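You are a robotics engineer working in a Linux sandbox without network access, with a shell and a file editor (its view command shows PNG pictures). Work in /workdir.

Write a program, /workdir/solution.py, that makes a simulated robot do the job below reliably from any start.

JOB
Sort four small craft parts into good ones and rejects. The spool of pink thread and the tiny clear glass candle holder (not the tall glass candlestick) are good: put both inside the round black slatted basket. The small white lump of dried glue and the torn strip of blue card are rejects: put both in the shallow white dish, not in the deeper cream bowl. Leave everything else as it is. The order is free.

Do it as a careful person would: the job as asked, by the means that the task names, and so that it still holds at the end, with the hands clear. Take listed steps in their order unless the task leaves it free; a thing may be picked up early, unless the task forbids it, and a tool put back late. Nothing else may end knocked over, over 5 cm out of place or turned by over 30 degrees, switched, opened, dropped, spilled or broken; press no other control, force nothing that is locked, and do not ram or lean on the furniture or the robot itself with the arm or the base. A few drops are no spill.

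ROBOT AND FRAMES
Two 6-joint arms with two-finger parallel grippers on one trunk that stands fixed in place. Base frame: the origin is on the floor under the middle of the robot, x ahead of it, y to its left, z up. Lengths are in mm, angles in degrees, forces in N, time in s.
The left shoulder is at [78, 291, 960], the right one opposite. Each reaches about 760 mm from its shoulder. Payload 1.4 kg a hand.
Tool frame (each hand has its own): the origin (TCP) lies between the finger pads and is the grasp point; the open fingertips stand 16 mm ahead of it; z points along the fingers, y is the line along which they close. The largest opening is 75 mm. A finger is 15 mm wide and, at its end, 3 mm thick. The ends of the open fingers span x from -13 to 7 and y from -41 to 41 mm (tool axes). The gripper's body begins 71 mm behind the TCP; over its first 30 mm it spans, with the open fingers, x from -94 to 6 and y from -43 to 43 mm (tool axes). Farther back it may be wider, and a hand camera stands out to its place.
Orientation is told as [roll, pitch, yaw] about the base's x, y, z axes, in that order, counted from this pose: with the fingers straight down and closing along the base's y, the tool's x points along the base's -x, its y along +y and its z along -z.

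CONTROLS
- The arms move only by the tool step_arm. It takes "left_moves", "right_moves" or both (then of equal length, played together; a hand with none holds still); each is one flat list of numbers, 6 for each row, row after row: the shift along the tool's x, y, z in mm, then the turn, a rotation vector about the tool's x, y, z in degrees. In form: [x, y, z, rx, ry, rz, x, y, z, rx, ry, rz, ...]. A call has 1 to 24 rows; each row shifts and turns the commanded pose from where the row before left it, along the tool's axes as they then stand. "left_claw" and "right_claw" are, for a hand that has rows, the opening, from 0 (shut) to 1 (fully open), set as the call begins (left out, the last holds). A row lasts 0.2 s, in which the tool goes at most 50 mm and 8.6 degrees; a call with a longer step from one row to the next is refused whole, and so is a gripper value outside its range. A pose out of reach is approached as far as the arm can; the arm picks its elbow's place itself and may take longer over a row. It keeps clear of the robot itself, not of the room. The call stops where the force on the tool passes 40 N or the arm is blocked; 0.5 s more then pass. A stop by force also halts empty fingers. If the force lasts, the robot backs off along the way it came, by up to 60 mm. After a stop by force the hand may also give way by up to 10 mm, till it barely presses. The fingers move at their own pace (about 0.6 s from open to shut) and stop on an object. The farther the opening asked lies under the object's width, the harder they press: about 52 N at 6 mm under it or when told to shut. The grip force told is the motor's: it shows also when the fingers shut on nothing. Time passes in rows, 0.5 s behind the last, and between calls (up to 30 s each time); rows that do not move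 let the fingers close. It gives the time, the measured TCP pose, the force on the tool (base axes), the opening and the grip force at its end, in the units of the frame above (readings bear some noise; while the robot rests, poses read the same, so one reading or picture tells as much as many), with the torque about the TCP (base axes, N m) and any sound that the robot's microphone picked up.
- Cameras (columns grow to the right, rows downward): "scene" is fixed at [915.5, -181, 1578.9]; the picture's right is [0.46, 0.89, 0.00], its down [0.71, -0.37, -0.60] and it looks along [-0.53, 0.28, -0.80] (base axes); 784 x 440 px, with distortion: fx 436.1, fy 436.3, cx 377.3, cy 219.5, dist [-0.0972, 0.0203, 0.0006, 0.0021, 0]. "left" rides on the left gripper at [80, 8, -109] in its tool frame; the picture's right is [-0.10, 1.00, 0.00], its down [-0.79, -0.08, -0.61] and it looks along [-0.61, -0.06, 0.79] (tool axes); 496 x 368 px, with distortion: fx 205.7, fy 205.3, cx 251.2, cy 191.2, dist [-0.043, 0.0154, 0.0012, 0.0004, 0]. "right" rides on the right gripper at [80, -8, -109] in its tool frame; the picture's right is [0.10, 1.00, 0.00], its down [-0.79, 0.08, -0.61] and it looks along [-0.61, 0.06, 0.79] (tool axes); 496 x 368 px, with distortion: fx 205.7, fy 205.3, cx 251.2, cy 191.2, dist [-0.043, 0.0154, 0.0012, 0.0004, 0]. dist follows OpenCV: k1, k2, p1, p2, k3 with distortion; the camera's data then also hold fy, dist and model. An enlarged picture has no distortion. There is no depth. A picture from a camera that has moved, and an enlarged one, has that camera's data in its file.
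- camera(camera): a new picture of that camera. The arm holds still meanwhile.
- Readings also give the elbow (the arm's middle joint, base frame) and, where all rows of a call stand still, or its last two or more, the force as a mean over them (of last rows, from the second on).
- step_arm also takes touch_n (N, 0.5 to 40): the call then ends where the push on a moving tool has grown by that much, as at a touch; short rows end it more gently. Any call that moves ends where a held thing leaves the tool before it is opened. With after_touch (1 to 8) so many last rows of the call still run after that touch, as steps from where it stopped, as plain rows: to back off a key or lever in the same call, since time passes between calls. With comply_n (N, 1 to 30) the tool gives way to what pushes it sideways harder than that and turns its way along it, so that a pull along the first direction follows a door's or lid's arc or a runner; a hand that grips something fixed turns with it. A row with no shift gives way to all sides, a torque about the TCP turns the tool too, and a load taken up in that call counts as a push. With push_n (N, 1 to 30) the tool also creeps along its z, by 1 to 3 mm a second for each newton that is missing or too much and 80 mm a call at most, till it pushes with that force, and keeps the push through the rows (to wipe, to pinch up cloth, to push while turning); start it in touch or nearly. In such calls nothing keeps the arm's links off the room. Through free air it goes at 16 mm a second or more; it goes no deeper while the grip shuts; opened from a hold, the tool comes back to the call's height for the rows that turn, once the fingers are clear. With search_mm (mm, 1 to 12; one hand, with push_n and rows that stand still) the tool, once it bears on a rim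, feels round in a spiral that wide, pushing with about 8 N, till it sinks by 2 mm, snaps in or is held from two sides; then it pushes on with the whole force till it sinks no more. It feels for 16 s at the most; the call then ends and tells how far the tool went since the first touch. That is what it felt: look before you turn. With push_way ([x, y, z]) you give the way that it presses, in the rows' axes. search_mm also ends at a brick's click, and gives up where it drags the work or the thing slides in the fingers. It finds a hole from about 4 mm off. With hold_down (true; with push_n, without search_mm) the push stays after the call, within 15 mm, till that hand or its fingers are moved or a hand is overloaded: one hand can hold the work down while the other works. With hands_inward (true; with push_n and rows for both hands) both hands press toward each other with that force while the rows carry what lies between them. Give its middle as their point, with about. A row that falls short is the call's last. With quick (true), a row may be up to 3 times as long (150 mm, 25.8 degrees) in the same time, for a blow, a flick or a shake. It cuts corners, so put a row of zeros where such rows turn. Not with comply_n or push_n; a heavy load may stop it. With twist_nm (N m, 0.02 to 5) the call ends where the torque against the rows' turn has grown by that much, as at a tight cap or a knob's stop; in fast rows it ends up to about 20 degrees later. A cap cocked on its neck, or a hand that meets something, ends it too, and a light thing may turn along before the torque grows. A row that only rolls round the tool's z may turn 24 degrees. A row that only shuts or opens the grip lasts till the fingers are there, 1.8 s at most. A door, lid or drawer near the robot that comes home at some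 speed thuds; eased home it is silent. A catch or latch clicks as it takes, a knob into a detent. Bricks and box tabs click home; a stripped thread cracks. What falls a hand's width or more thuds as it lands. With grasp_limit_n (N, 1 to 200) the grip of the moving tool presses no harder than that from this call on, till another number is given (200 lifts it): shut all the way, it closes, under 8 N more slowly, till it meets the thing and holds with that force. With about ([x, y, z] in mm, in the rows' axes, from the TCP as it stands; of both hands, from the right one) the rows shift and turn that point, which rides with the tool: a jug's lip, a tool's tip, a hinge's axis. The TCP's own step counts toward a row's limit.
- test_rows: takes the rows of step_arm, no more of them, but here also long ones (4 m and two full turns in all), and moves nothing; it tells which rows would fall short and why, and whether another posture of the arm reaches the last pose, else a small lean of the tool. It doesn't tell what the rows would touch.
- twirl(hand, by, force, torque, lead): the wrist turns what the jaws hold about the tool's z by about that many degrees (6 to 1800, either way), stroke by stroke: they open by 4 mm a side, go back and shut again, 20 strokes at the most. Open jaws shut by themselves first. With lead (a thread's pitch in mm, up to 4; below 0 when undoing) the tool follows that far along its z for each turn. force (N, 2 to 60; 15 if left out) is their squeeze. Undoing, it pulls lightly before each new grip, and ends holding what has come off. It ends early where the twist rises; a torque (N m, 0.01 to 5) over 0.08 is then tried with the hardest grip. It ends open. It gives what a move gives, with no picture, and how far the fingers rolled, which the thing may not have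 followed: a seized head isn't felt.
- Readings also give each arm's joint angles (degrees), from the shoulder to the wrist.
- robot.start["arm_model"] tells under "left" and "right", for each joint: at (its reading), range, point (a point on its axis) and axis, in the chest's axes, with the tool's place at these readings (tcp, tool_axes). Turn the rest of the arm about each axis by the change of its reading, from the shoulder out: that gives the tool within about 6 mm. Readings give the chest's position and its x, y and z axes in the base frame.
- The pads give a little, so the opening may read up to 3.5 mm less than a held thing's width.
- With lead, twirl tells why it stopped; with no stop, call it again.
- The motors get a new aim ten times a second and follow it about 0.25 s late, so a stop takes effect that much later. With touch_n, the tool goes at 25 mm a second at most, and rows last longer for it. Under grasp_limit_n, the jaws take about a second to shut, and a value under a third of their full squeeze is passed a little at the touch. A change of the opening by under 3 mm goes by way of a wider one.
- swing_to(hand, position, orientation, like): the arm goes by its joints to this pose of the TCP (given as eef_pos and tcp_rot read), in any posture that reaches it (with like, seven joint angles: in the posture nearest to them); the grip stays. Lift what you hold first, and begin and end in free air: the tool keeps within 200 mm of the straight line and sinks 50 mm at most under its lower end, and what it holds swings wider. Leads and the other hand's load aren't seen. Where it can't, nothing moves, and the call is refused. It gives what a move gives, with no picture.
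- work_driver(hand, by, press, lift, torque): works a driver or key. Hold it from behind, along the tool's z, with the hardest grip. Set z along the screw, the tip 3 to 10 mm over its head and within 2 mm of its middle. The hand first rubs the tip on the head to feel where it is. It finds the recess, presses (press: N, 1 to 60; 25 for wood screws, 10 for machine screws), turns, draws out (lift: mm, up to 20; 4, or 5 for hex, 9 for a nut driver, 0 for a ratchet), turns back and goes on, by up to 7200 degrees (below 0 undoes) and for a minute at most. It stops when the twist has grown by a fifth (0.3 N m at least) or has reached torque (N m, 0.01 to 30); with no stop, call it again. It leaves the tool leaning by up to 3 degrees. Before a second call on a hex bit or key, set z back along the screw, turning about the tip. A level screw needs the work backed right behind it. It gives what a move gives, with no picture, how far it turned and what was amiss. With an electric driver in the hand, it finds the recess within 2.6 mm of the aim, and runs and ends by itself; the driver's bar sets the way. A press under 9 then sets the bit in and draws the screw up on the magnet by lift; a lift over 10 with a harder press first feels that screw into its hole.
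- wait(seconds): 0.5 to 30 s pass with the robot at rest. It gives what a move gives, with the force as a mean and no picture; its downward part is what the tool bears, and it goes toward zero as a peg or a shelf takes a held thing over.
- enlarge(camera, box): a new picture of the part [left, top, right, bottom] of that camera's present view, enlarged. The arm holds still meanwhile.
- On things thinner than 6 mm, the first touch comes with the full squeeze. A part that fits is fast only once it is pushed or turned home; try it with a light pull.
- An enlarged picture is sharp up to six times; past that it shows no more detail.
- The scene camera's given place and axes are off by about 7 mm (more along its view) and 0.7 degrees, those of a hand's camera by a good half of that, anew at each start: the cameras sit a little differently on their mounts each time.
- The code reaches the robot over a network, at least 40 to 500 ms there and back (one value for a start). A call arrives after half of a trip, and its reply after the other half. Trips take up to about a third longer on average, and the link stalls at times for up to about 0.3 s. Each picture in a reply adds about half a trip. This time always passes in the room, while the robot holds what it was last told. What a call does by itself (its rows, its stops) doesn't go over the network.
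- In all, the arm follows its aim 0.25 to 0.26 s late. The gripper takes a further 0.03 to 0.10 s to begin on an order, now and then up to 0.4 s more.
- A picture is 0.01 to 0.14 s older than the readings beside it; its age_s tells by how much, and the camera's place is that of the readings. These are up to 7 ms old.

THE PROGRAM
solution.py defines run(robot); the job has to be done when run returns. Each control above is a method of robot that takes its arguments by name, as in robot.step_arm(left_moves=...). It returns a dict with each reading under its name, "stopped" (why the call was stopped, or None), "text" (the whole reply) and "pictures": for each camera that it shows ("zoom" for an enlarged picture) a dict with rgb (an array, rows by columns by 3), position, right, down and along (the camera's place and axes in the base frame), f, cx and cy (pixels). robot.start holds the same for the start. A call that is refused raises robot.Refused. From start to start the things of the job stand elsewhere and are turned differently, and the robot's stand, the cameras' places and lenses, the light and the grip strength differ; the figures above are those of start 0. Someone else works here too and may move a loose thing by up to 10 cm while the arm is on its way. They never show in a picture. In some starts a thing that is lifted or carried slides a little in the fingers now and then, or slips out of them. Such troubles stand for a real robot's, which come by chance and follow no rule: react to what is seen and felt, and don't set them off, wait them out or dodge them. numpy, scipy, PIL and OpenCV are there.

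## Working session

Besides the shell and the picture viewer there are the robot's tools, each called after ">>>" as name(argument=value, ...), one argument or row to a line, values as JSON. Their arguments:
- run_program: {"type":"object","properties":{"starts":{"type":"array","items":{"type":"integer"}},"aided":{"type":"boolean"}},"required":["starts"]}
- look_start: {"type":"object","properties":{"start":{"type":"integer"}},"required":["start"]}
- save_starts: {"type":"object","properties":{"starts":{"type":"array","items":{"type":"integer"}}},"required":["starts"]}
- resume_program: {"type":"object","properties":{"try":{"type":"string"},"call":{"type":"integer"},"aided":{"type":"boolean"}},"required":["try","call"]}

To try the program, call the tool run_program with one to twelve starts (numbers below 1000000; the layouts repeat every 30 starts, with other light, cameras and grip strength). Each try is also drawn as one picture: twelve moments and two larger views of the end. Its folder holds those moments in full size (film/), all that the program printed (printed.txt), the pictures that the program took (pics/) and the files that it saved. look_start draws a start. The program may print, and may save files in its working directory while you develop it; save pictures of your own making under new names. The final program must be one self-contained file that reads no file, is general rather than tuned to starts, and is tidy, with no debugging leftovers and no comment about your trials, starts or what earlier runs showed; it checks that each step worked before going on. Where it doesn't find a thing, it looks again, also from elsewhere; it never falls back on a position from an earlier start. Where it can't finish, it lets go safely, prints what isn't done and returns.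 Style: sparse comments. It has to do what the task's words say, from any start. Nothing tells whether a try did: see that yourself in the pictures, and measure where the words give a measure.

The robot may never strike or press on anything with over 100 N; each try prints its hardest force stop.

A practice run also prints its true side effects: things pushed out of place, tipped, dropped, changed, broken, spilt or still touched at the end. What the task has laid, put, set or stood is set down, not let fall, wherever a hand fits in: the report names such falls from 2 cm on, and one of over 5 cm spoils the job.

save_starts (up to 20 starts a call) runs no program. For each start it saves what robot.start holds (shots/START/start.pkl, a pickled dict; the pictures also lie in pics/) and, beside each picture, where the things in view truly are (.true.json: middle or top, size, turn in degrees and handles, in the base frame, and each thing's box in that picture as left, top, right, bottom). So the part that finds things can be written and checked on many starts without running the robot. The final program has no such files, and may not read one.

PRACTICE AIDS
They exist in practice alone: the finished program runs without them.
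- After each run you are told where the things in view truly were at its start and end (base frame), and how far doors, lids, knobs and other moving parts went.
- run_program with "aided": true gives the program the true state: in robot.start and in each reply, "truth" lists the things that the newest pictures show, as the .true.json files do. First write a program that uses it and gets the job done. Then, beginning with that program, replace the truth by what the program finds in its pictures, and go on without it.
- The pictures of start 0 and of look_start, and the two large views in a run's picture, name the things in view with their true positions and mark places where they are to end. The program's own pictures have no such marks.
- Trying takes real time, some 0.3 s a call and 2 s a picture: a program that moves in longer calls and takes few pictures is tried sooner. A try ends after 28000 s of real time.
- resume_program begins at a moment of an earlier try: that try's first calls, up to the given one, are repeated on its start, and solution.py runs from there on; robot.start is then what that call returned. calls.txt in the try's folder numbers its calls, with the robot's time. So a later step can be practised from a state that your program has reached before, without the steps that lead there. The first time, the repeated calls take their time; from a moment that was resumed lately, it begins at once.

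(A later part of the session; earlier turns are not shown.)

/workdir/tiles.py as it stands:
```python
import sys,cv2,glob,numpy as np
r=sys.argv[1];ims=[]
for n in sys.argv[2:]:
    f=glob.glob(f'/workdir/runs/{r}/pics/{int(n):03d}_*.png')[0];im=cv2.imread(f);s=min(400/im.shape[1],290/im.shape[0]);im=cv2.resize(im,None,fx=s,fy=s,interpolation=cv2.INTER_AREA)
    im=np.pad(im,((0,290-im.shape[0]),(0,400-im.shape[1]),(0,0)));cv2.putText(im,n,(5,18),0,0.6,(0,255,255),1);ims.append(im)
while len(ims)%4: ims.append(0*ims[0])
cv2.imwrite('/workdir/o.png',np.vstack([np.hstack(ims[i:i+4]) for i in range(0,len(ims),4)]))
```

View /workdir/runs/050_start4022/film.png

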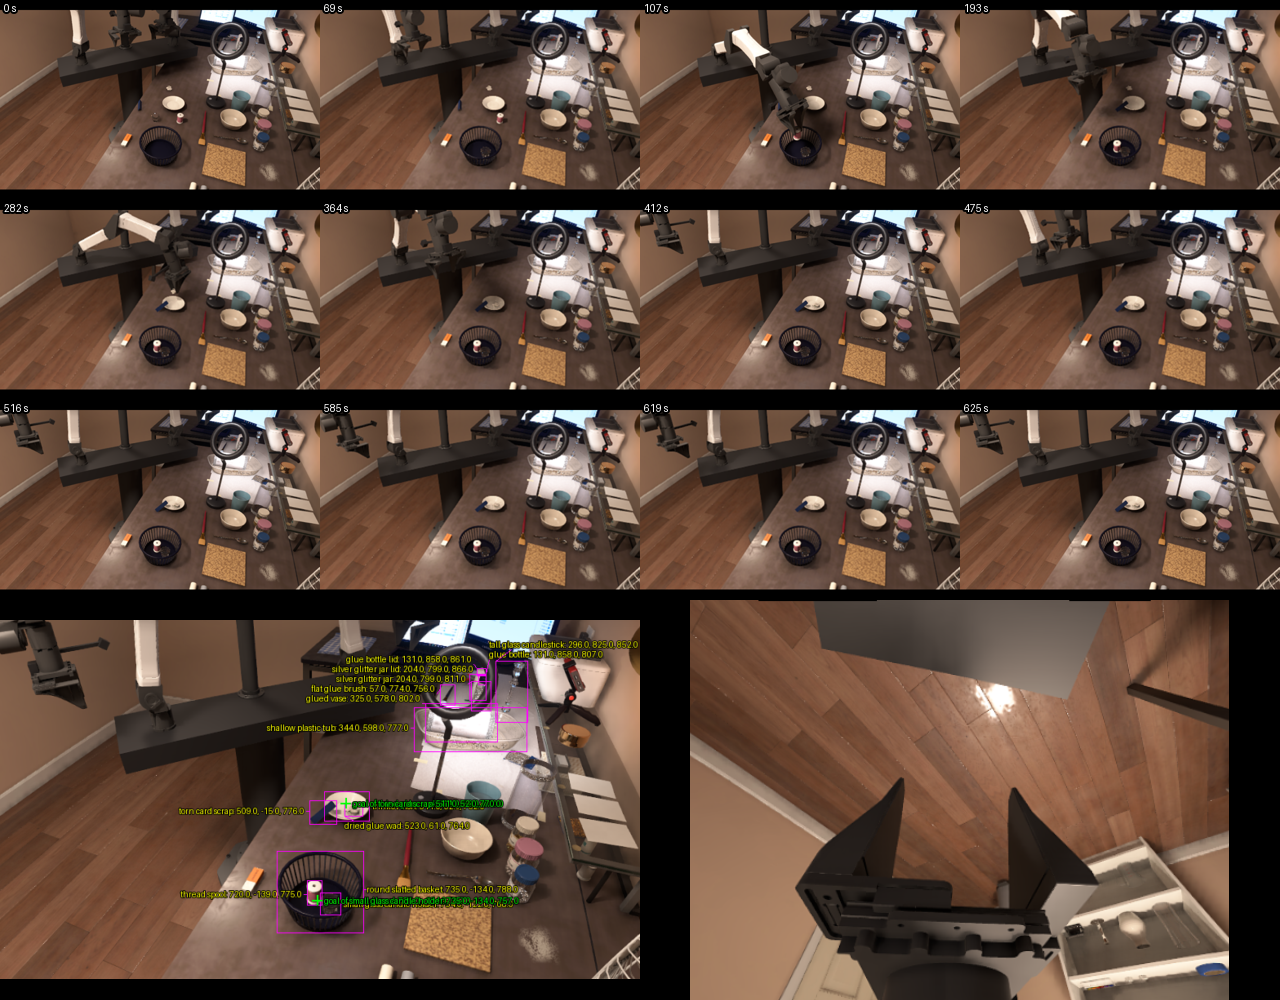

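```bash
cd /workdir && cat src/f_job.py
```

```text
class Job:
    def __init__(self, robot):
        self.robot, self.arm = robot, Arm(robot, "right")
        self.things, self.released, self.handled, self.sorted = {}, {}, set(), set()
        self.mounts, self.registered, self.mistaken = [], False, []
        self.failed = {kind: [] for kind in GOALS}
        self.held = self.load = self.source = None
        out, left = grid(np.arange(0, 900, 4), np.arange(-150, 900, 4))
        spots = np.column_stack([out, left, 0 * out])
        spots = spots[(norm(spots) > 250) & (np.abs(bearing(spots) - 35) < 45)]
        self.spots = spots + [*self.arm.base[:2], TABLE]

    def within(self, centre, radius):
        return self.spots[norm((self.spots - centre)[:, :2]) < radius]

    def obstacles(self, but=None):
        return [thing for thing in self.things.values() if thing is not but]

    def covering(self, p, R):
        """The convex bodies of the hand and its load at that pose."""
        gap = self.arm.gap
        bodies = [finger_points(gap, -1), finger_points(gap, 1), body_points(gap)]
        return [carried(p, R, body) for body in bodies + ([] if self.load is None else [self.load])]

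    def scene(self):
        view = View(self.robot.camera(camera="scene")["pictures"]["scene"])
        return view.without([carried(*self.arm.pose(), hand_points(self.arm.gap))], 5)

    def enlarge(self, camera, view, points):
        uv = view.project(points)
        half = min(np.max(np.ptp(uv, axis=0) / view.size), 1) * view.size / 2
        middle = np.clip((uv.min(0) + uv.max(0)) / 2, half, view.size - half)
        box = [int(v) for v in (*(middle - half), *(middle + half))]
        return view.enlarged(self.robot.enlarge(camera=camera, box=box)["pictures"]["zoom"])

    def look(self):
        """A picture of the hand camera, placed on the map by the containers; this also places the arm."""
        arm = self.arm
        p, R = arm.reading()
        view = View(self.robot.camera(camera="right")["pictures"]["right"])
        if arm.gap > FULL_GAP - 1:
            mount, match = fit_mount(view, p, R)
            if match > 0.7:
                self.mounts.append(mount)
        if self.mounts:
            view.position += R @ np.median(self.mounts, axis=0)
        view = view.without(self.covering(p, R), 3).moved(p, arm.twist, arm.shift)
        containers = [self.things[kind] for kind in WALLS if kind in self.things]
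        turning, shifting, sliding = (1.5, [3.5] * 3, 1.5) if self.registered else (3, [14, 14, 6], 4)
        pivot = arm.pose()[0]
        twist, shift, slides, match = fit_containers(view, pivot, containers, [turning] * 3 + shifting + [sliding] * 4)
        matched = [container.kind for container, share in zip(containers, match) if share > 0.75]
        if matched:
            arm.twist, arm.shift = rotvec(turn(twist) @ turn(arm.twist)), arm.shift + shift
            view = view.moved(pivot, twist, shift)
            for container, slide in zip(containers, slides):
                container.at += slide
            self.registered |= len(matched) == len(WALLS)
        self.follow(view, [kind for kind in WALLS if kind not in matched])
        return view, matched

    def follow(self, view, kinds=WALLS, slack=15):
        """Finds containers that are unknown or have been moved by more than the slack; true if there were any."""
        changed = False
        for kind in kinds:
            old = self.things.get(kind)
            spots = self.within(old.at, 130) if old else self.within(self.arm.base, REACH[kind])
            found = find_container(view, kind, spots)
            if found and not (old and norm(found.at - old.at) < slack):
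                self.things[kind], changed = found, True
                for part in self.sorted & set(self.things):
                    if GOALS[part] == kind:
                        self.things[part].at += found.at - old.at
        return changed

    def masked(self, view, kind):
        """The view without what could be taken for that part."""
        hidden = {"basket", GOALS[kind]} | self.sorted
        return view.without([thing.points() for name, thing in self.things.items() if name in hidden], 3)

    def sight(self, view, kind, spots):
        found = find_parts(self.masked(view, kind), kind, spots, kind in self.handled)
        return [part for part in found if part.score > LEAST_SCORE[kind]]

    def note(self, parts):
        for part in parts:
            if part.kind not in self.things or part.score > self.things[part.kind].score:
                self.things[part.kind] = part

    def survey(self, kinds):
        """Looks for the parts all over the table, in enlarged pictures of the scene camera."""
        whole = self.scene()
        self.follow(whole)
        area = [*self.arm.base[:2], TABLE] + np.vstack([r * level(np.arange(5, 70, 5)) for r in (330, 720)])
        low, high = (np.clip(f(whole.project(area), axis=0), 0, whole.size) for f in (np.min, np.max))
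        tile = whole.size / 3.2
        counts = np.ceil((high - low - 25) / (tile - 25)).astype(int)
        for corner in zip(*grid(*(np.linspace(a, max(b, 0), n) for a, b, n in zip(low, high - tile, counts)))):
            box = [int(v) for v in (*corner, *np.minimum(corner + tile, whole.size))]
            view = whole.enlarged(self.robot.enlarge(camera="scene", box=box)["pictures"]["zoom"])
            for kind in kinds:
                self.note(part for part in self.sight(view, kind, self.within(self.arm.base, REACH["part"]))
                          if not any(wrong.kind == kind and norm(wrong.at - part.at) < 20 for wrong in self.mistaken))

    def travel(self, p, R):
        body = hand_points(self.arm.gap) if self.load is None else np.vstack([hand_points(self.arm.gap), self.load])
        pace = 35 if self.load is None else 20
        return self.arm.play(route(self.arm, (p, R), body, self.obstacles(), pace))

    def look_over(self, target):
        heading = bearing(target - self.arm.base)
        self.travel(*self.arm.above(target - 100 * level(heading), attitude(heading, 20), 170))
        view, _ = self.look()
        for kind in set(GOALS) - set(self.things) - self.sorted:
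            self.note(self.sight(view, kind, self.within(self.arm.base, REACH["part"])))
        return view

    def search(self, kind):
        """Looks for a thing from the scene camera and then from all over the table."""
        if kind not in self.things:
            self.survey([kind] if kind in GOALS else [])
        for radius, heading in STATIONS:
            if kind not in self.things:
                self.look_over([*self.arm.base[:2], TABLE] + radius * level(heading))
        return kind in self.things

    def spot(self, kind):
        """Places the part anew by the hand camera; false if it is nowhere near."""
        view, _ = self.look()
        old = self.things.pop(kind)
        close = self.enlarge("right", view, old.points(revolve([(55, 0), (45, 40)])))
        part = match_part(self.masked(close, kind), old, kind in self.handled)
        if part.score > SHADED_SCORE[kind] and norm(part.at - old.at) < 25:
            self.note([part])
        else:
            self.mistaken.append(old)
        if part.score < LEAST_SCORE[kind] or kind not in self.things:
            self.note(self.sight(view, kind, self.within(old.at, 140)))
        if kind in self.things:
            part, dish = self.things[kind], self.things["dish"]
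            part.at[2] = dish.surface(part.at) if dish.holds(part) else TABLE
        return kind in self.things

    def approach(self, kind):
        """Comes down over the part in two steps, looking for it at each; gives the pose to grip it in, or None."""
        arm, last, low = self.arm, None, False
        for _ in range(8):
            part = self.things[kind]
            plan = plan_grasp(arm, part, self.obstacles(part), self.things[GOALS[kind]], self.failed[kind], last)
            if plan is None:
                return None
            p, R, gap = plan
            if last is None or not alike(last, (p, R)):
                self.travel(*arm.above(p, R, HIGH_LOOK))
                low = False
            elif low:
                return p, R
            else:
                arm.grip(gap)
                arm.steer(*arm.above(p, R, LOW_LOOK))
                low = True
            last = p, R
            if not self.spot(kind):
                return None

    def holding(self):
        if self.held is None:
            return False
        # A card that lay on its side rolls when lifted and then hangs by one flap, between shut fingers.
        by_flap = self.held == "card" and self.load is not None and not self.arm.dropped
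        return (by_flap or WIDTH[self.held][0] < self.arm.gap) and self.arm.gap < WIDTH[self.held][1]

    def let_go(self, gap, height):
        """Opens the fingers and draws them off upward."""
        arm = self.arm
        self.held = self.load = None
        arm.grip(gap, 3)
        arm.move(*arm.above(*arm.pose(), height), pace=10)
        arm.grip(FULL_GAP, 3)

    def straddle(self, kind, p, R):
        """Sets the fingertips on the table around a low part, moved along the line of sight if its height was off."""
        arm = self.arm
        line = self.things[kind].at - (p + LOW_LOOK * UP + R @ CAMERA)
        slide = line * np.clip(arm.land(), -7, 7) / line[2]
        if norm(slide[:2]) > 3.5:
            self.things[kind].at += slide
            arm.move(*arm.above(*arm.pose(), 15), pace=8)
            arm.descend(p + slide, R, (8, 1))
            arm.land()
        if arm.squeeze(WIDTH[kind][1] + 2, WIDTH[kind][1] + 3.5, SQUEEZE[kind]):
            arm.land()

    def close(self, kind):
        """Shuts the fingers. The folded card slides out of a grip on its slopes, so that one is taken again lower."""
        arm = self.arm
        arm.squeeze(0, WIDTH[kind][1], SQUEEZE[kind])
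        for _ in range(2):
            if kind == "card" and 2 < arm.gap < CARD_FOOT:
                arm.grip(WIDTH[kind][1] + 2, 4)
                arm.land()
                arm.grip(0, 7)
        self.held, arm.dropped = kind, False

    def lift(self, part):
        """Takes up the gripped part, first drawing it out from under the rim of a container."""
        arm = self.arm
        p, R = arm.pose()
        self.load = (part.points() - p) @ R
        for container in (self.things[kind] for kind in WALLS):
            under = WALLS[container.kind][1][0] + 3 - norm((part.points() - container.at)[:, :2]).min()
            if under > 0 and not container.holds(part):
                p, R = arm.commanded()
                arm.move(p + (under + 20) * level(bearing(part.at - container.at)), R, pace=3)
        p, R = self.source = arm.pose()
        arm.move(*arm.above(p - R[:, 2] * [30, 30, 0], R, 50), pace=4)
        arm.rest()

    def shove(self, kind):
        """Slides a part that the fingers can't get around into the open."""
        arm = self.arm
        self.look_over(self.things[kind].at)
        part = self.things[kind] if self.spot(kind) else None
        if plan := part and plan_shove(arm, part, self.obstacles(part), self.things[GOALS[kind]]):
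            p, R, stroke = plan
            self.travel(*arm.above(p, R, HIGH_LOOK))
            self.look()
            arm.grip(0, 4)
            if arm.descend(p, R, (LOW_LOOK, 18, 1)):
                self.handled.add(kind)
                arm.land()
                p, R = arm.commanded()
                arm.move(p + stroke, R, pace=4)
            self.let_go(0, 60)

    def pick(self, kind):
        arm = self.arm
        pose = self.approach(kind)
        if pose and arm.descend(*pose, (18, 1)):
            self.handled.add(kind)
            self.released.pop(kind, None)
            if kind in LOW_PARTS:
                self.straddle(kind, *pose)
            self.close(kind)
            if self.holding():
                self.lift(self.things.pop(kind))
            if self.holding():
                return True
        self.failed[kind].append(arm.pose()[1])
        self.let_go(OPENING[kind], 60)
        if pose is None and kind in self.things:
            self.shove(kind)
        return False

    def lower(self, p, R, lift, slack):
        """Lowers the load to the pose; false if something is in the way or a container has been moved."""
        to_rim, inside = (lift - 15, lift - 35), [height for height in (48, 25, 12, 0) if height < lift - 40]
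        return all(self.arm.descend(p + 1.5 * UP, R, heights, slack) and not self.follow(self.scene())
                   for heights in (to_rim, inside))

    def settle(self, goal):
        """Takes up what is left of the drop into the basket, till the load or the fingers rest lightly on it."""
        arm = self.arm
        drop = carried(*arm.pose(), self.load)[:, 2].min() - goal.surface(goal.at)
        room = clearance(carried(*arm.pose(), hand_points(arm.gap)), self.obstacles(goal))
        if goal.kind == "basket" and (depth := min(drop, room, 18)) > 4:
            p, R = arm.commanded()
            arm.move(p - depth * UP, R, pace=3)

    def hover(self, kind, gap, blocked):
        """Carries the load over its goal and looks at that; gives the pose to let go in and the height over it."""
        arm, goal = self.arm, self.things[GOALS[kind]]

        def plan(earlier=None):
            return plan_release(arm, self.load, self.source[1], gap, goal, self.obstacles(), blocked, earlier)

        first = plan()
        if first is None:
            return None
        p, R, parameters = first
        lift = max(TABLE + WALLS[goal.kind][1][1] + 40 - carried(p, R, self.load)[:, 2].min(), 50)
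        if self.travel(*arm.above(p, R, lift)):
            if goal.kind not in self.look()[1]:
                self.follow(self.scene())
            if self.things[goal.kind] is goal and (final := plan(parameters)):
                return *final[:2], lift

    def place(self, kind):
        """Sets the held part down in its goal, or else back where it came from."""
        arm = self.arm
        gap, blocked = arm.gap + 10, []
        for slack in (9, 13, 16, 19, 19, 19):
            goal, pose = self.things[GOALS[kind]], self.hover(kind, gap, blocked)
            arm.rest()
            if pose and self.holding():
                if self.lower(*pose, slack):
                    if self.holding():
                        p, R = arm.pose()
                        self.released[kind] = Thing(kind, carried(p, R, self.load).mean(0), bearing(R[:, 1]) - 90)
                        self.settle(goal)
                    return self.let_go(gap, pose[2] + 15)
                if self.things[goal.kind] is goal:
                    blocked.append(carried(*pose[:2], self.load).mean(0))
                arm.move(*arm.above(*arm.pose(), 40), pace=10)
            if not self.holding():
                break
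        self.put_back()

    def put_back(self):
        if self.load is not None and self.holding():
            self.travel(*self.arm.above(*self.source, 60))
            self.arm.descend(*self.source, (35, 18, 1))
        self.let_go(self.arm.gap + 12, 60)

    def withdraw(self):
        if norm((self.arm.pose()[0] - self.arm.base)[:2]) > 250:
            self.travel(*self.arm.tucked())
        self.arm.park()

    def inspect(self, kinds):
        """Those of the parts that are seen in their goals once the arm is out of the way."""
        self.withdraw()
        whole, seen = self.scene(), set()
        self.follow(whole, slack=0)
        for name in sorted({GOALS[kind] for kind in kinds}):
            goal = self.things[name]
            view = self.enlarge("scene", whole, goal.points())
            for kind in kinds:
                if GOALS[kind] == name and (part := find_inside(view, kind, goal)):
                    self.things[kind] = part
                    seen.add(kind)
        return seen

    def peer(self, kind):
        """Looks into the goal from close by; true if the part is there."""
        view = self.look_over(self.things[GOALS[kind]].at)
        goal = self.things[GOALS[kind]]
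        if part := find_inside(self.enlarge("right", view, goal.points()), kind, goal):
            self.things[kind] = part
        return part is not None

    def account_for(self, kind):
        """Whether a part that is nowhere on the table has got into its goal."""
        if kind not in self.released:
            return kind in self.handled and self.peer(kind)
        print(f"The {kind} was let go in the {GOALS[kind]}, but could not be made out there.")
        self.things[kind] = self.released[kind]
        return True

    def sort(self, kind):
        """Brings one part to its goal; true once it is there."""
        for _ in range(3):
            if not self.search(kind):
                return self.account_for(kind)
            if self.pick(kind):
                self.place(kind)
            self.things.pop(kind, None)
            if self.inspect([kind]) or kind in self.released and self.peer(kind):
                return True
        return False

    def review(self):
        """Takes back as sorted whatever has got out of its goal again."""
        doubtful = self.sorted - self.inspect(self.sorted)
        if doubtful:
            earlier = {kind: self.things.pop(kind) for kind in doubtful}
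            self.survey(doubtful)
            self.sorted -= doubtful & set(self.things)
            self.things = earlier | self.things

    def work(self):
        self.survey(GOALS)
        Arm(self.robot, "left").park()
        if not all(self.search(kind) for kind in WALLS):
            return
        middle = np.mean([self.things[kind].at for kind in WALLS], axis=0)
        self.look_over(middle - 60 * level(bearing(middle - self.arm.base)))
        for _ in range(4):
            for kind in GOALS:
                if kind not in self.sorted and self.sort(kind):
                    self.sorted.add(kind)
            self.review()
            if len(self.sorted) == len(GOALS):
                break


def run(robot):
    job = Job(robot)
    try:
        job.work()
    except robot.Refused as refusal:
        print(f"Stopped by a refused call: {refusal}")
        job.put_back()
    job.withdraw()
    for kind, goal in GOALS.items():
        if kind not in job.sorted:
            print(f"Not done: the {kind} is not in the {goal}.")
```

```bash
cd /workdir && cut -c1-110 runs/050_start4022/calls.txt | sed -n 72,122p | tr '\n' ';'; echo; python3 tiles.py 050_start4022 90 91 95 96 99 100 122 123 131 134 139 140 141 146 147 165
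```

```text
72 130.0 s step_arm;73 130.1 s camera;74 130.5 s enlarge;75 136.2 s step_arm;76 136.9 s step_arm;77 137.0 s camera;78 137.2 s enlarge;79 140.0 s step_arm;80 141.6 s step_arm;81 141.6 s camera;82 141.8 s enlarge;83 143.2 s step_arm;84 144.3 s step_arm;85 145.1 s step_arm;86 146.0 s step_arm;87 149.6 s step_arm;88 152.0 s step_arm;89 155.6 s step_arm;90 156.4 s step_arm;91 161.9 s step_arm;92 163.2 s step_arm;93 164.0 s step_arm;94 165.3 s step_arm;95 167.1 s step_arm;96 168.7 s step_arm;97 172.6 s step_arm;98 178.0 s step_arm;99 179.8 s step_arm;100 179.8 s camera;101 180.3 s enlarge;102 180.6 s camera;103 181.0 s enlarge;104 181.5 s enlarge;105 181.8 s enlarge;106 182.2 s enlarge;107 187.8 s step_arm;108 189.6 s step_arm;109 189.6 s camera;110 192.5 s step_arm;111 192.6 s camera;112 196.6 s step_arm;113 198.4 s step_arm;114 199.8 s step_arm;115 202.1 s step_arm;116 202.2 s camera;117 202.4 s camera;118 202.7 s enlarge;119 206.5 s step_arm;120 211.9 s step_arm;121 213.4 s step_arm;122 213.5 s camera;
```

```bash
cd /workdir && cat src/e_plan.py src/d_parts.py
```

```text
def cheapest(cost, penalty):
    """The candidate with the least sum of both; the dear penalty is worked out only as far as needed."""
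    best, least = None, np.inf
    order = np.argsort(cost)
    for start in range(0, len(order), 200):
        batch = order[start:start + 200]
        if cost[batch[0]] >= least:
            break
        total = cost[batch] + penalty(batch)
        if total.min() < least:
            best, least = batch[total.argmin()], total.min()
    return best


def crowding(p, R, gap, obstacles, wanted):
    """Penalty for a hand that comes down to these poses with less room than wanted."""
    points = carried(p, R, hand_points(gap))
    room = np.min([clearance(points + lift * UP, obstacles) for lift in (0, 25)], axis=0)
    room = np.minimum(room, points[:, hand_points(gap)[:, 2] < -50, 2].min(1) - TABLE - 12)
    return np.where(room < 0.3 * wanted, np.inf, 25 * np.maximum(1 - room / wanted, 0) ** 2)


def plan_grasp(arm, part, obstacles, goal, failed=(), last=None):
    """Pose and opening with which to take the part, leaning as far as the reach to its goal calls for.

    It shuns the attitudes that have failed, and keeps to the last pose where it can.
    """
    outward = bearing(part.at - arm.base)
    distance = norm((goal.at - arm.base)[:2])
    far, shallow = ramp(distance, 590, 680), ramp(distance, 650, 690) * (len(failed) < 3)
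    gaps = OPENING[part.kind] - np.array([0, 10])
    height, ahead = (np.interp(shallow, [0, 1], v) for v in GRIP_AT["glue" if part.lying else part.kind])
    if goal.kind == "dish" or part.lying:
        freedom = 50 if part.kind == "glue" else 30
        skew, flip, tilt, lean, gap = grid(np.linspace(-1, 1, 11), [0, 180], np.arange(0, 51, 5),
                                           np.arange(-30, 31, 5), gaps)
        heading = part.yaw + flip + freedom * skew
        cost = 4 * np.abs(skew) + 11 * skew ** 2 + 0.9 * np.abs(lean) + 0.15 * np.abs(tilt - 12 - 13 * far)
    else:
        swing, tilt, lean, gap, extra = grid(np.arange(-100, 101, 10), np.arange(0, 61, 5), np.arange(-20, 21, 10),
                                             gaps, [0, 5])
        heading, ahead = outward + swing, ahead + extra[:, None]
        cost = 0.6 * np.abs(lean) + 0.25 * np.abs(tilt - 22 - 23 * far) + 2 * extra
    cost += 0.04 * np.abs(wrap(heading - outward)) + 0.4 * (gaps[0] - gap)
    R = attitude(heading, tilt, lean)
    if last is not None:
        cost += np.clip(norm(rotvec(R @ last[1].T)) - 3, 0, 10)
    cost += sum(5 * (norm(rotvec(R @ other.T)) < 14) for other in failed)
    p = part.at + height * UP - ahead * R[..., 2]
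    x_up, y_up, z_up = R[:, 2].T
    lowest = p[:, 2] + 16 * z_up + np.minimum(7 * x_up, -5 * x_up) - (gap / 2 + 3) * np.abs(y_up)
    rise = np.maximum(part.at[2] + 1 - lowest, 0)
    p[:, 2] += rise
    cost[~arm.reaches(p, R, slack=1) | (rise > 8)] = np.inf
    cost += 8 * ~arm.reaches(p, R, slack=5)
    swept = np.vstack([finger_points(g, side) for g in np.arange(WIDTH[part.kind][0], gaps[0], 9) for side in (-1, 1)])

    def penalty(i):
        wide, slim = (crowding(p[i], R[i], g, obstacles, 11) for g in gaps)
        aligned = carried(part.at, turn(heading[i, None] * UP), part.shape)  # as the closing fingers turn it
        total = np.where(gap[i] == gaps[0], wide, slim) + 2 * np.maximum(6 - clearance(aligned, obstacles), 0)
        return np.where(clearance(carried(p[i], R[i], swept), obstacles) < 2, np.inf, total)

    best = cheapest(cost, penalty)
    return None if best is None else (p[best], R[best], gap[best])


def plan_shove(arm, part, obstacles, goal):
    """Pose and stroke with which the shut fingers slide a hemmed-in part to where it can be gripped."""
    def frees(way):
        ends = (Thing(part.kind, part.at + (SHOVE - lag) * level(way), part.yaw, part.lying) for lag in (25, 40))
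        return all(clearance(end.points(), obstacles) > -7 and plan_grasp(arm, end, obstacles, goal) for end in ends)

    ways = list(filter(frees, part.yaw + np.arange(0, 360, 180 if part.kind == "card" else 30)))
    if not ways:
        return None
    way, side, tilt, lean = grid(ways, np.arange(-180, 180, 15), np.arange(0, 56, 5), np.arange(-30, 31, 10))
    R, along = attitude(way + side, tilt, lean), level(way)
    p = part.at - (part.shape[:, 0].max() + 15) * along + 5 * UP - 16 * R[..., 2]
    cost = 0.1 * tilt + 0.2 * np.abs(lean) + 0.2 * np.abs(np.abs(side) - 90)
    cost[~(arm.reaches(p, R) & arm.reaches(p + SHOVE * along, R))] = np.inf

    def penalty(i):
        stroke = np.hstack([carried(p[i] + s * along[i], R[i], hand_points(0)) for s in np.linspace(0, SHOVE, 7)])
        room = clearance(stroke, obstacles)
        return np.where(room < -8, np.inf, crowding(p[i], R[i], 0, obstacles, 11) + 0.5 * np.maximum(8 - room, 0) ** 2)

    best = cheapest(cost, penalty)
    return None if best is None else (p[best], R[best], SHOVE * along[best])


def plan_release(arm, held, upright, gap, goal, obstacles, blocked, earlier=None):
    """The pose that sets the held points down in the container as low and as upright as the reach allows.

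    It shuns the blocked spots. Also gives the search's parameters; handed in as `earlier`, they are only refined.
    """
    outward = bearing(goal.at - arm.base)
    facing = bearing(upright[:, 1]) - 90
    rng = np.random.default_rng(0)
    middle, scales = ([-10, 0, 0, 5, 10], (1.0, 0.4, 0.15)) if earlier is None else (earlier, (0.12,))
    sorted_parts = [thing for thing in obstacles if thing is not goal and goal.holds(thing)]
    others = [thing for thing in obstacles if thing not in sorted_parts]
    fingers = np.vstack([finger_points(gap, -1), finger_points(gap, 1)])
    aside = 0 if sorted_parts else 12
    off_wall, apart = (9, 14) if goal.kind == "basket" else (6, 6)
    resting = goal.surface(goal.at) + (held @ upright[2]).mean() - (held @ upright[2]).min()
    plan = None
    for scale in scales:
        x = middle + scale * rng.normal(size=(6000, 5)) * [22, 22, 45, 14, 16]
        x[0], x[:, 4] = middle, np.maximum(x[:, 4], 0)
        out, left, swing, tilt, lift = x.T
        R = turn(tilt[:, None] * level(outward - 90)) @ turn((outward + swing - facing)[:, None] * UP) @ upright
        spot = goal.at + out[:, None] * level(outward) + left[:, None] * level(outward + 90)
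        p = spot - (R @ held.mean(0))
        points = carried(p, R, held)
        rise = (goal.surface(points) - points[..., 2]).max(1) + lift
        p, points = p + rise[:, None] * UP, points + rise[:, None, None] * UP
        fall = points[..., 2].mean(1) - resting
        sideways = np.abs(((spot - goal.at) * R[..., 1]).sum(1))
        cost = fall + 2 * np.maximum(fall - 35, 0) + 0.25 * np.abs(tilt) + 0.04 * np.abs(swing)
        cost += 0.8 * np.maximum(aside - sideways, 0) + 0.05 * np.hypot(out, left)
        cost += 0.4 * np.maximum(2 * aside - np.hypot(out, left), 0) * (goal.kind == "basket")
        cost += sum(0.7 * np.maximum(25 - norm((spot - other)[:, :2]), 0) for other in blocked)
        rim = WALLS[goal.kind][1][0] - norm((points - goal.at)[..., :2]).max(1)
        cost += 0.2 * np.maximum(14 - rim, 0) ** 2
        cost[~arm.reaches(p, R, slack=2) | (rim < 7)] = np.inf

        def penalty(i):
            inside = np.concatenate([points[i], carried(p[i], R[i], fingers)], axis=1)
            beside = np.clip(1 - clearance(inside, sorted_parts) / apart, 0, 2)
            return crowding(p[i], R[i], gap, others, off_wall) + 1.3 * apart * beside ** 2

        best = cheapest(cost, penalty)
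        if best is not None:
            middle, plan = x[best], (p[best], R[best], x[best])
    return plan


def route(arm, goal, body, obstacles, pace):
    """A path to the pose that keeps the given points of the hand over everything on the way."""
    path = [arm.commanded()] + arm.arc(arm.commanded(), goal, pace)
    points = carried(np.array([p for p, _ in path]), np.array([R for _, R in path]), body)
    lifts = np.maximum(TABLE + 60 - points[..., 2].min(1), 0)
    for _ in range(15):
        lifts += 8 * (clearance(points + lifts[:, None, None] * UP, obstacles) < 28)
    steps = np.arange(len(path))
    lifts = (lifts - 0.5 * pace * np.maximum(np.abs(steps[:, None] - steps) - 1, 0)).max(1)
    return [arm.above(p, R, lift) for (p, R), lift in zip(path, lifts)] + [goal]


def channels(patch):
    return np.log(blur(patch.rgb.astype(np.float32), 0.8) + 8).transpose(2, 0, 1)


def glitter(image, usable):
    """Fine detail that runs in all directions, as the facets of glass show it."""
    detail = blur(np.abs(image - blur(image, 2.5)), 1.2)
    grain = np.percentile(detail[usable], 30) if usable.any() else 1.0
    detail = ramp(detail, 1.5 * grain + 0.003, 3 * grain + 0.04) * usable
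    angle = 2 * np.arctan2(*np.gradient(image))
    cos, sin, total = (blur(np.float32(detail * v), 3.5 * SCALE) for v in (np.cos(angle), np.sin(angle), 1))
    return detail * ramp(np.hypot(cos, sin) / (total + 0.01), 0.85, 0.55)


def cues(patch):
    """For each sign of a part, how strongly each pixel shows it."""
    red, green, blue = channels(patch)
    seen = patch.clear > 0
    grey = np.where(seen, patch.rgb[..., 1], np.median(patch.rgb[..., 1][seen])).astype(np.uint8)
    light = green - np.log(cv2.medianBlur(grey, 85) + np.float32(8))
    foreign = (np.hypot(red - green - 0.22, blue - green + 0.14) > 0.21) | (light > 0.5) | (light < -0.9)
    solid = cv2.morphologyEx(np.uint8(foreign | ~seen), cv2.MORPH_OPEN, disc(2.5 * SCALE))
    bare = (cv2.dilate(solid, disc(3 * SCALE)) == 0) & seen
    signs = {
        "pink": ramp(red + blue - 2 * green, 0.3, 0.5) * ramp(red - green, 0.3, 0.45) * ramp(red - green, 1.1, 0.9),
        "blue": ramp(blue - red, -0.15, 0.1) * ramp(red, 5.4, 5.1),
        "pale": ramp(light, 0.1, 0.5) * ramp(red - green, 0.42, 0.3) * ramp(blue - green, 0.1, 0),
        "thin": ramp(cv2.morphologyEx(green, cv2.MORPH_TOPHAT, disc(4)), 0.03, 0.2),
        "busy": np.where(bare, glitter(green, bare), 0.3),
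    }
    signs = {name: np.float32(np.where(seen, image, 0.3)) for name, image in signs.items()}
    return signs | {"vivid": np.float32(ramp(red - green, 0.45, 0.55) * seen)}


def around(mask, near, far):
    distance = cv2.distanceTransform(1 - mask, cv2.DIST_L2, 3) / SCALE
    return np.uint8((distance > near) & (distance < far))


def pattern(patch, part):
    """What a part shows in a patch, as terms of weight, sign and mask."""
    def mask(*bodies):
        return patch.mask(*map(part.points, bodies))

    def contrast(weight, sign, inside, near=0.5, far=6):
        return [(weight, sign, inside), (-weight, sign, around(inside, near, far))]

    if part.kind == "card":
        return contrast(1, "blue", mask(part.shape), far=9)
    if part.kind == "spool":
        thread, *ends = (lay(body) if part.lying else body for body in SPOOL)
        end = mask(min(ends, key=lambda body: norm(part.points(body).mean(0) - patch.position)))
        return contrast(0.8, "pink", mask(thread) & ~end, far=9) + [(0.25, "pale", end)]
    if part.kind == "glue":
        lobes = [lobe[:3] + lobe[3] * BALL for lobe in LOBES]
        if part.lying:
            whole = mask(*(lobe @ OVERTURNED + 12 * UP for lobe in lobes))
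            terms = contrast(0.93, "pale", whole)
        else:
            strings = mask(*(np.vstack([a + 0.6 * BALL, b + 0.6 * BALL]) for a, b in STRINGS))
            whole = strings | mask(*lobes)
            terms = contrast(0.7, "pale", whole) + contrast(0.7, "thin", strings, 0.7, 3)
        return terms + [(-1.2, "vivid", around(whole, 0, 7))]
    whole = mask(revolve([(14.5, 0), (17.5, 27)]))
    rim, foot = (mask(revolve([(r, z)])) - mask(revolve([(r - 4.5, z)])) for r, z in ((17.5, 26), (14.5, 2)))
    return [(0.6, "busy", whole), (0.7, "busy", rim | foot), (-1.3, "busy", around(whole, 1, 8)), (-0.6, "pale", whole)]


def fit_part(view, guess, turns, lying=False):
    """The part's best place within about 15 mm of the guess, scored by how well it matches there."""
    middle = guess.at + guess.shape[:, 2].mean() * UP
    patch = view.patch(middle, 130 if guess.kind == "card" else 110)
    best = Thing(guess.kind, guess.at, score=0)
    if patch.clear.mean() < 0.2:
        return best
    signs, trim = cues(patch), int(15 * SCALE)

    def mean(image, mask):
        mask = np.float32(mask[trim:-trim, trim:-trim])
        return cv2.matchTemplate(image, mask, cv2.TM_CCORR) / max(mask.sum(), 150)

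    for yaw in turns:
        part = Thing(guess.kind, guess.at, yaw, lying, guess.at[2] - TABLE)
        score = sum(weight * mean(signs[sign], mask) for weight, sign, mask in pattern(patch, part))
        _, part.score, _, where = cv2.minMaxLoc(score)
        part.at = part.at + patch.ground(patch.centre + where - trim, middle[2]) - middle
        best = part if part.score > best.score else best
    return best


def match_part(view, guess, handled=False):
    """The part near the guess, in the turn and posture that match best."""
    turns = np.arange(0, 360, 5) if guess.kind == "glue" else np.arange(0, 180, 10)
    part = fit_part(view, guess, turns if guess.kind in LOW_PARTS else [0])
    if guess.kind == "spool" or guess.kind == "glue" and handled:
        lying = fit_part(view, guess, turns, lying=True)
        part = lying if lying.score > part.score + 0.03 else part
    fine = np.arange(-4, 5, 2) if guess.kind in LOW_PARTS or part.lying else np.zeros(1)
    return fit_part(view, part, part.yaw + fine, part.lying)


def find_parts(view, kind, spots, handled=False):
    """Every likely sighting of that part at these spots of the table."""
    spots = view.overlooks(spots)
    spots = spots[sample(view.clear, view.project(spots + 12 * UP)) > 0.99]
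    if len(spots) < 20:
        return []
    plan = view.patch((spots.min(0) + spots.max(0)) / 2 + 12 * UP, np.ptp(spots, axis=0).max() + 60, along=-UP)
    shown = cv2.resize(cues(plan)[SIGNS[kind]], None, fx=0.25, fy=0.25, interpolation=cv2.INTER_AREA)
    score = sample(blur(shown, 2 * SCALE) - 0.7 * blur(shown, 6 * SCALE), plan.project(spots + 12 * UP) / 4)
    return [match_part(view, Thing(kind, spots[i]), handled) for i in peaks(spots, score - 0.17, 5, 35)]


def find_inside(view, kind, container):
    """The part as it lies in the container that is its goal, or None."""
    (foot, floor), (rim, top), _ = WALLS[container.kind]
    patch = view.patch(container.at + 15 * UP, 170)
    inside = patch.mask(container.points(revolve([(rim - 7, top)]))) * np.uint8(patch.clear)
    bottom = inside & patch.mask(container.points(revolve([(foot - 2, floor), (foot - 2, floor + 6)])))
    if bottom.sum() < 500:
        return None
    signs, (red, green, blue) = cues(patch), channels(patch)
    red, warm = blur(red, 0.8), blur(red - blue, 0.8)

    def beside(other):
        return 1 - cv2.dilate(cv2.morphologyEx(np.uint8(other), cv2.MORPH_OPEN, disc(2 * SCALE)), disc(4 * SCALE))

    spool = np.uint8((signs["pink"] > 0.5) | (red > np.median(red[bottom > 0]) + 1.2))
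    if kind == "glass":
        sparkle = cv2.morphologyEx(red, cv2.MORPH_TOPHAT, disc(5 * SCALE))
        shown = (sparkle + warm - np.median(warm[bottom > 0])) * bottom * beside(spool)
    elif kind == "spool":
        shown = cv2.erode(spool, disc(3.5 * SCALE)) * inside
    elif kind == "glue":
        shown = glitter(green, inside * beside(signs["blue"] > 0.5) > 0)
    else:
        shown = signs["blue"] * cv2.dilate(inside, disc(5 * SCALE))
    shown = cv2.morphologyEx(np.uint8(shown > 0.5), cv2.MORPH_CLOSE, disc(3 * SCALE))
    window = disc((SHAPES[kind][:, 0].max() + 3) * SCALE)
    _, area, _, where = cv2.minMaxLoc(blur(cv2.filter2D(shown / SCALE ** 2, -1, window), SCALE))
    if area < LEAST_AREA[kind]:
        return None
    part = Thing(kind, patch.ground(np.array(where), TABLE + floor + SHAPES[kind][:, 2].mean()), floor=floor)
    if kind in ("card", "spool"):
        part = match_part(view, part)
    return part if container.holds(part) else None
```

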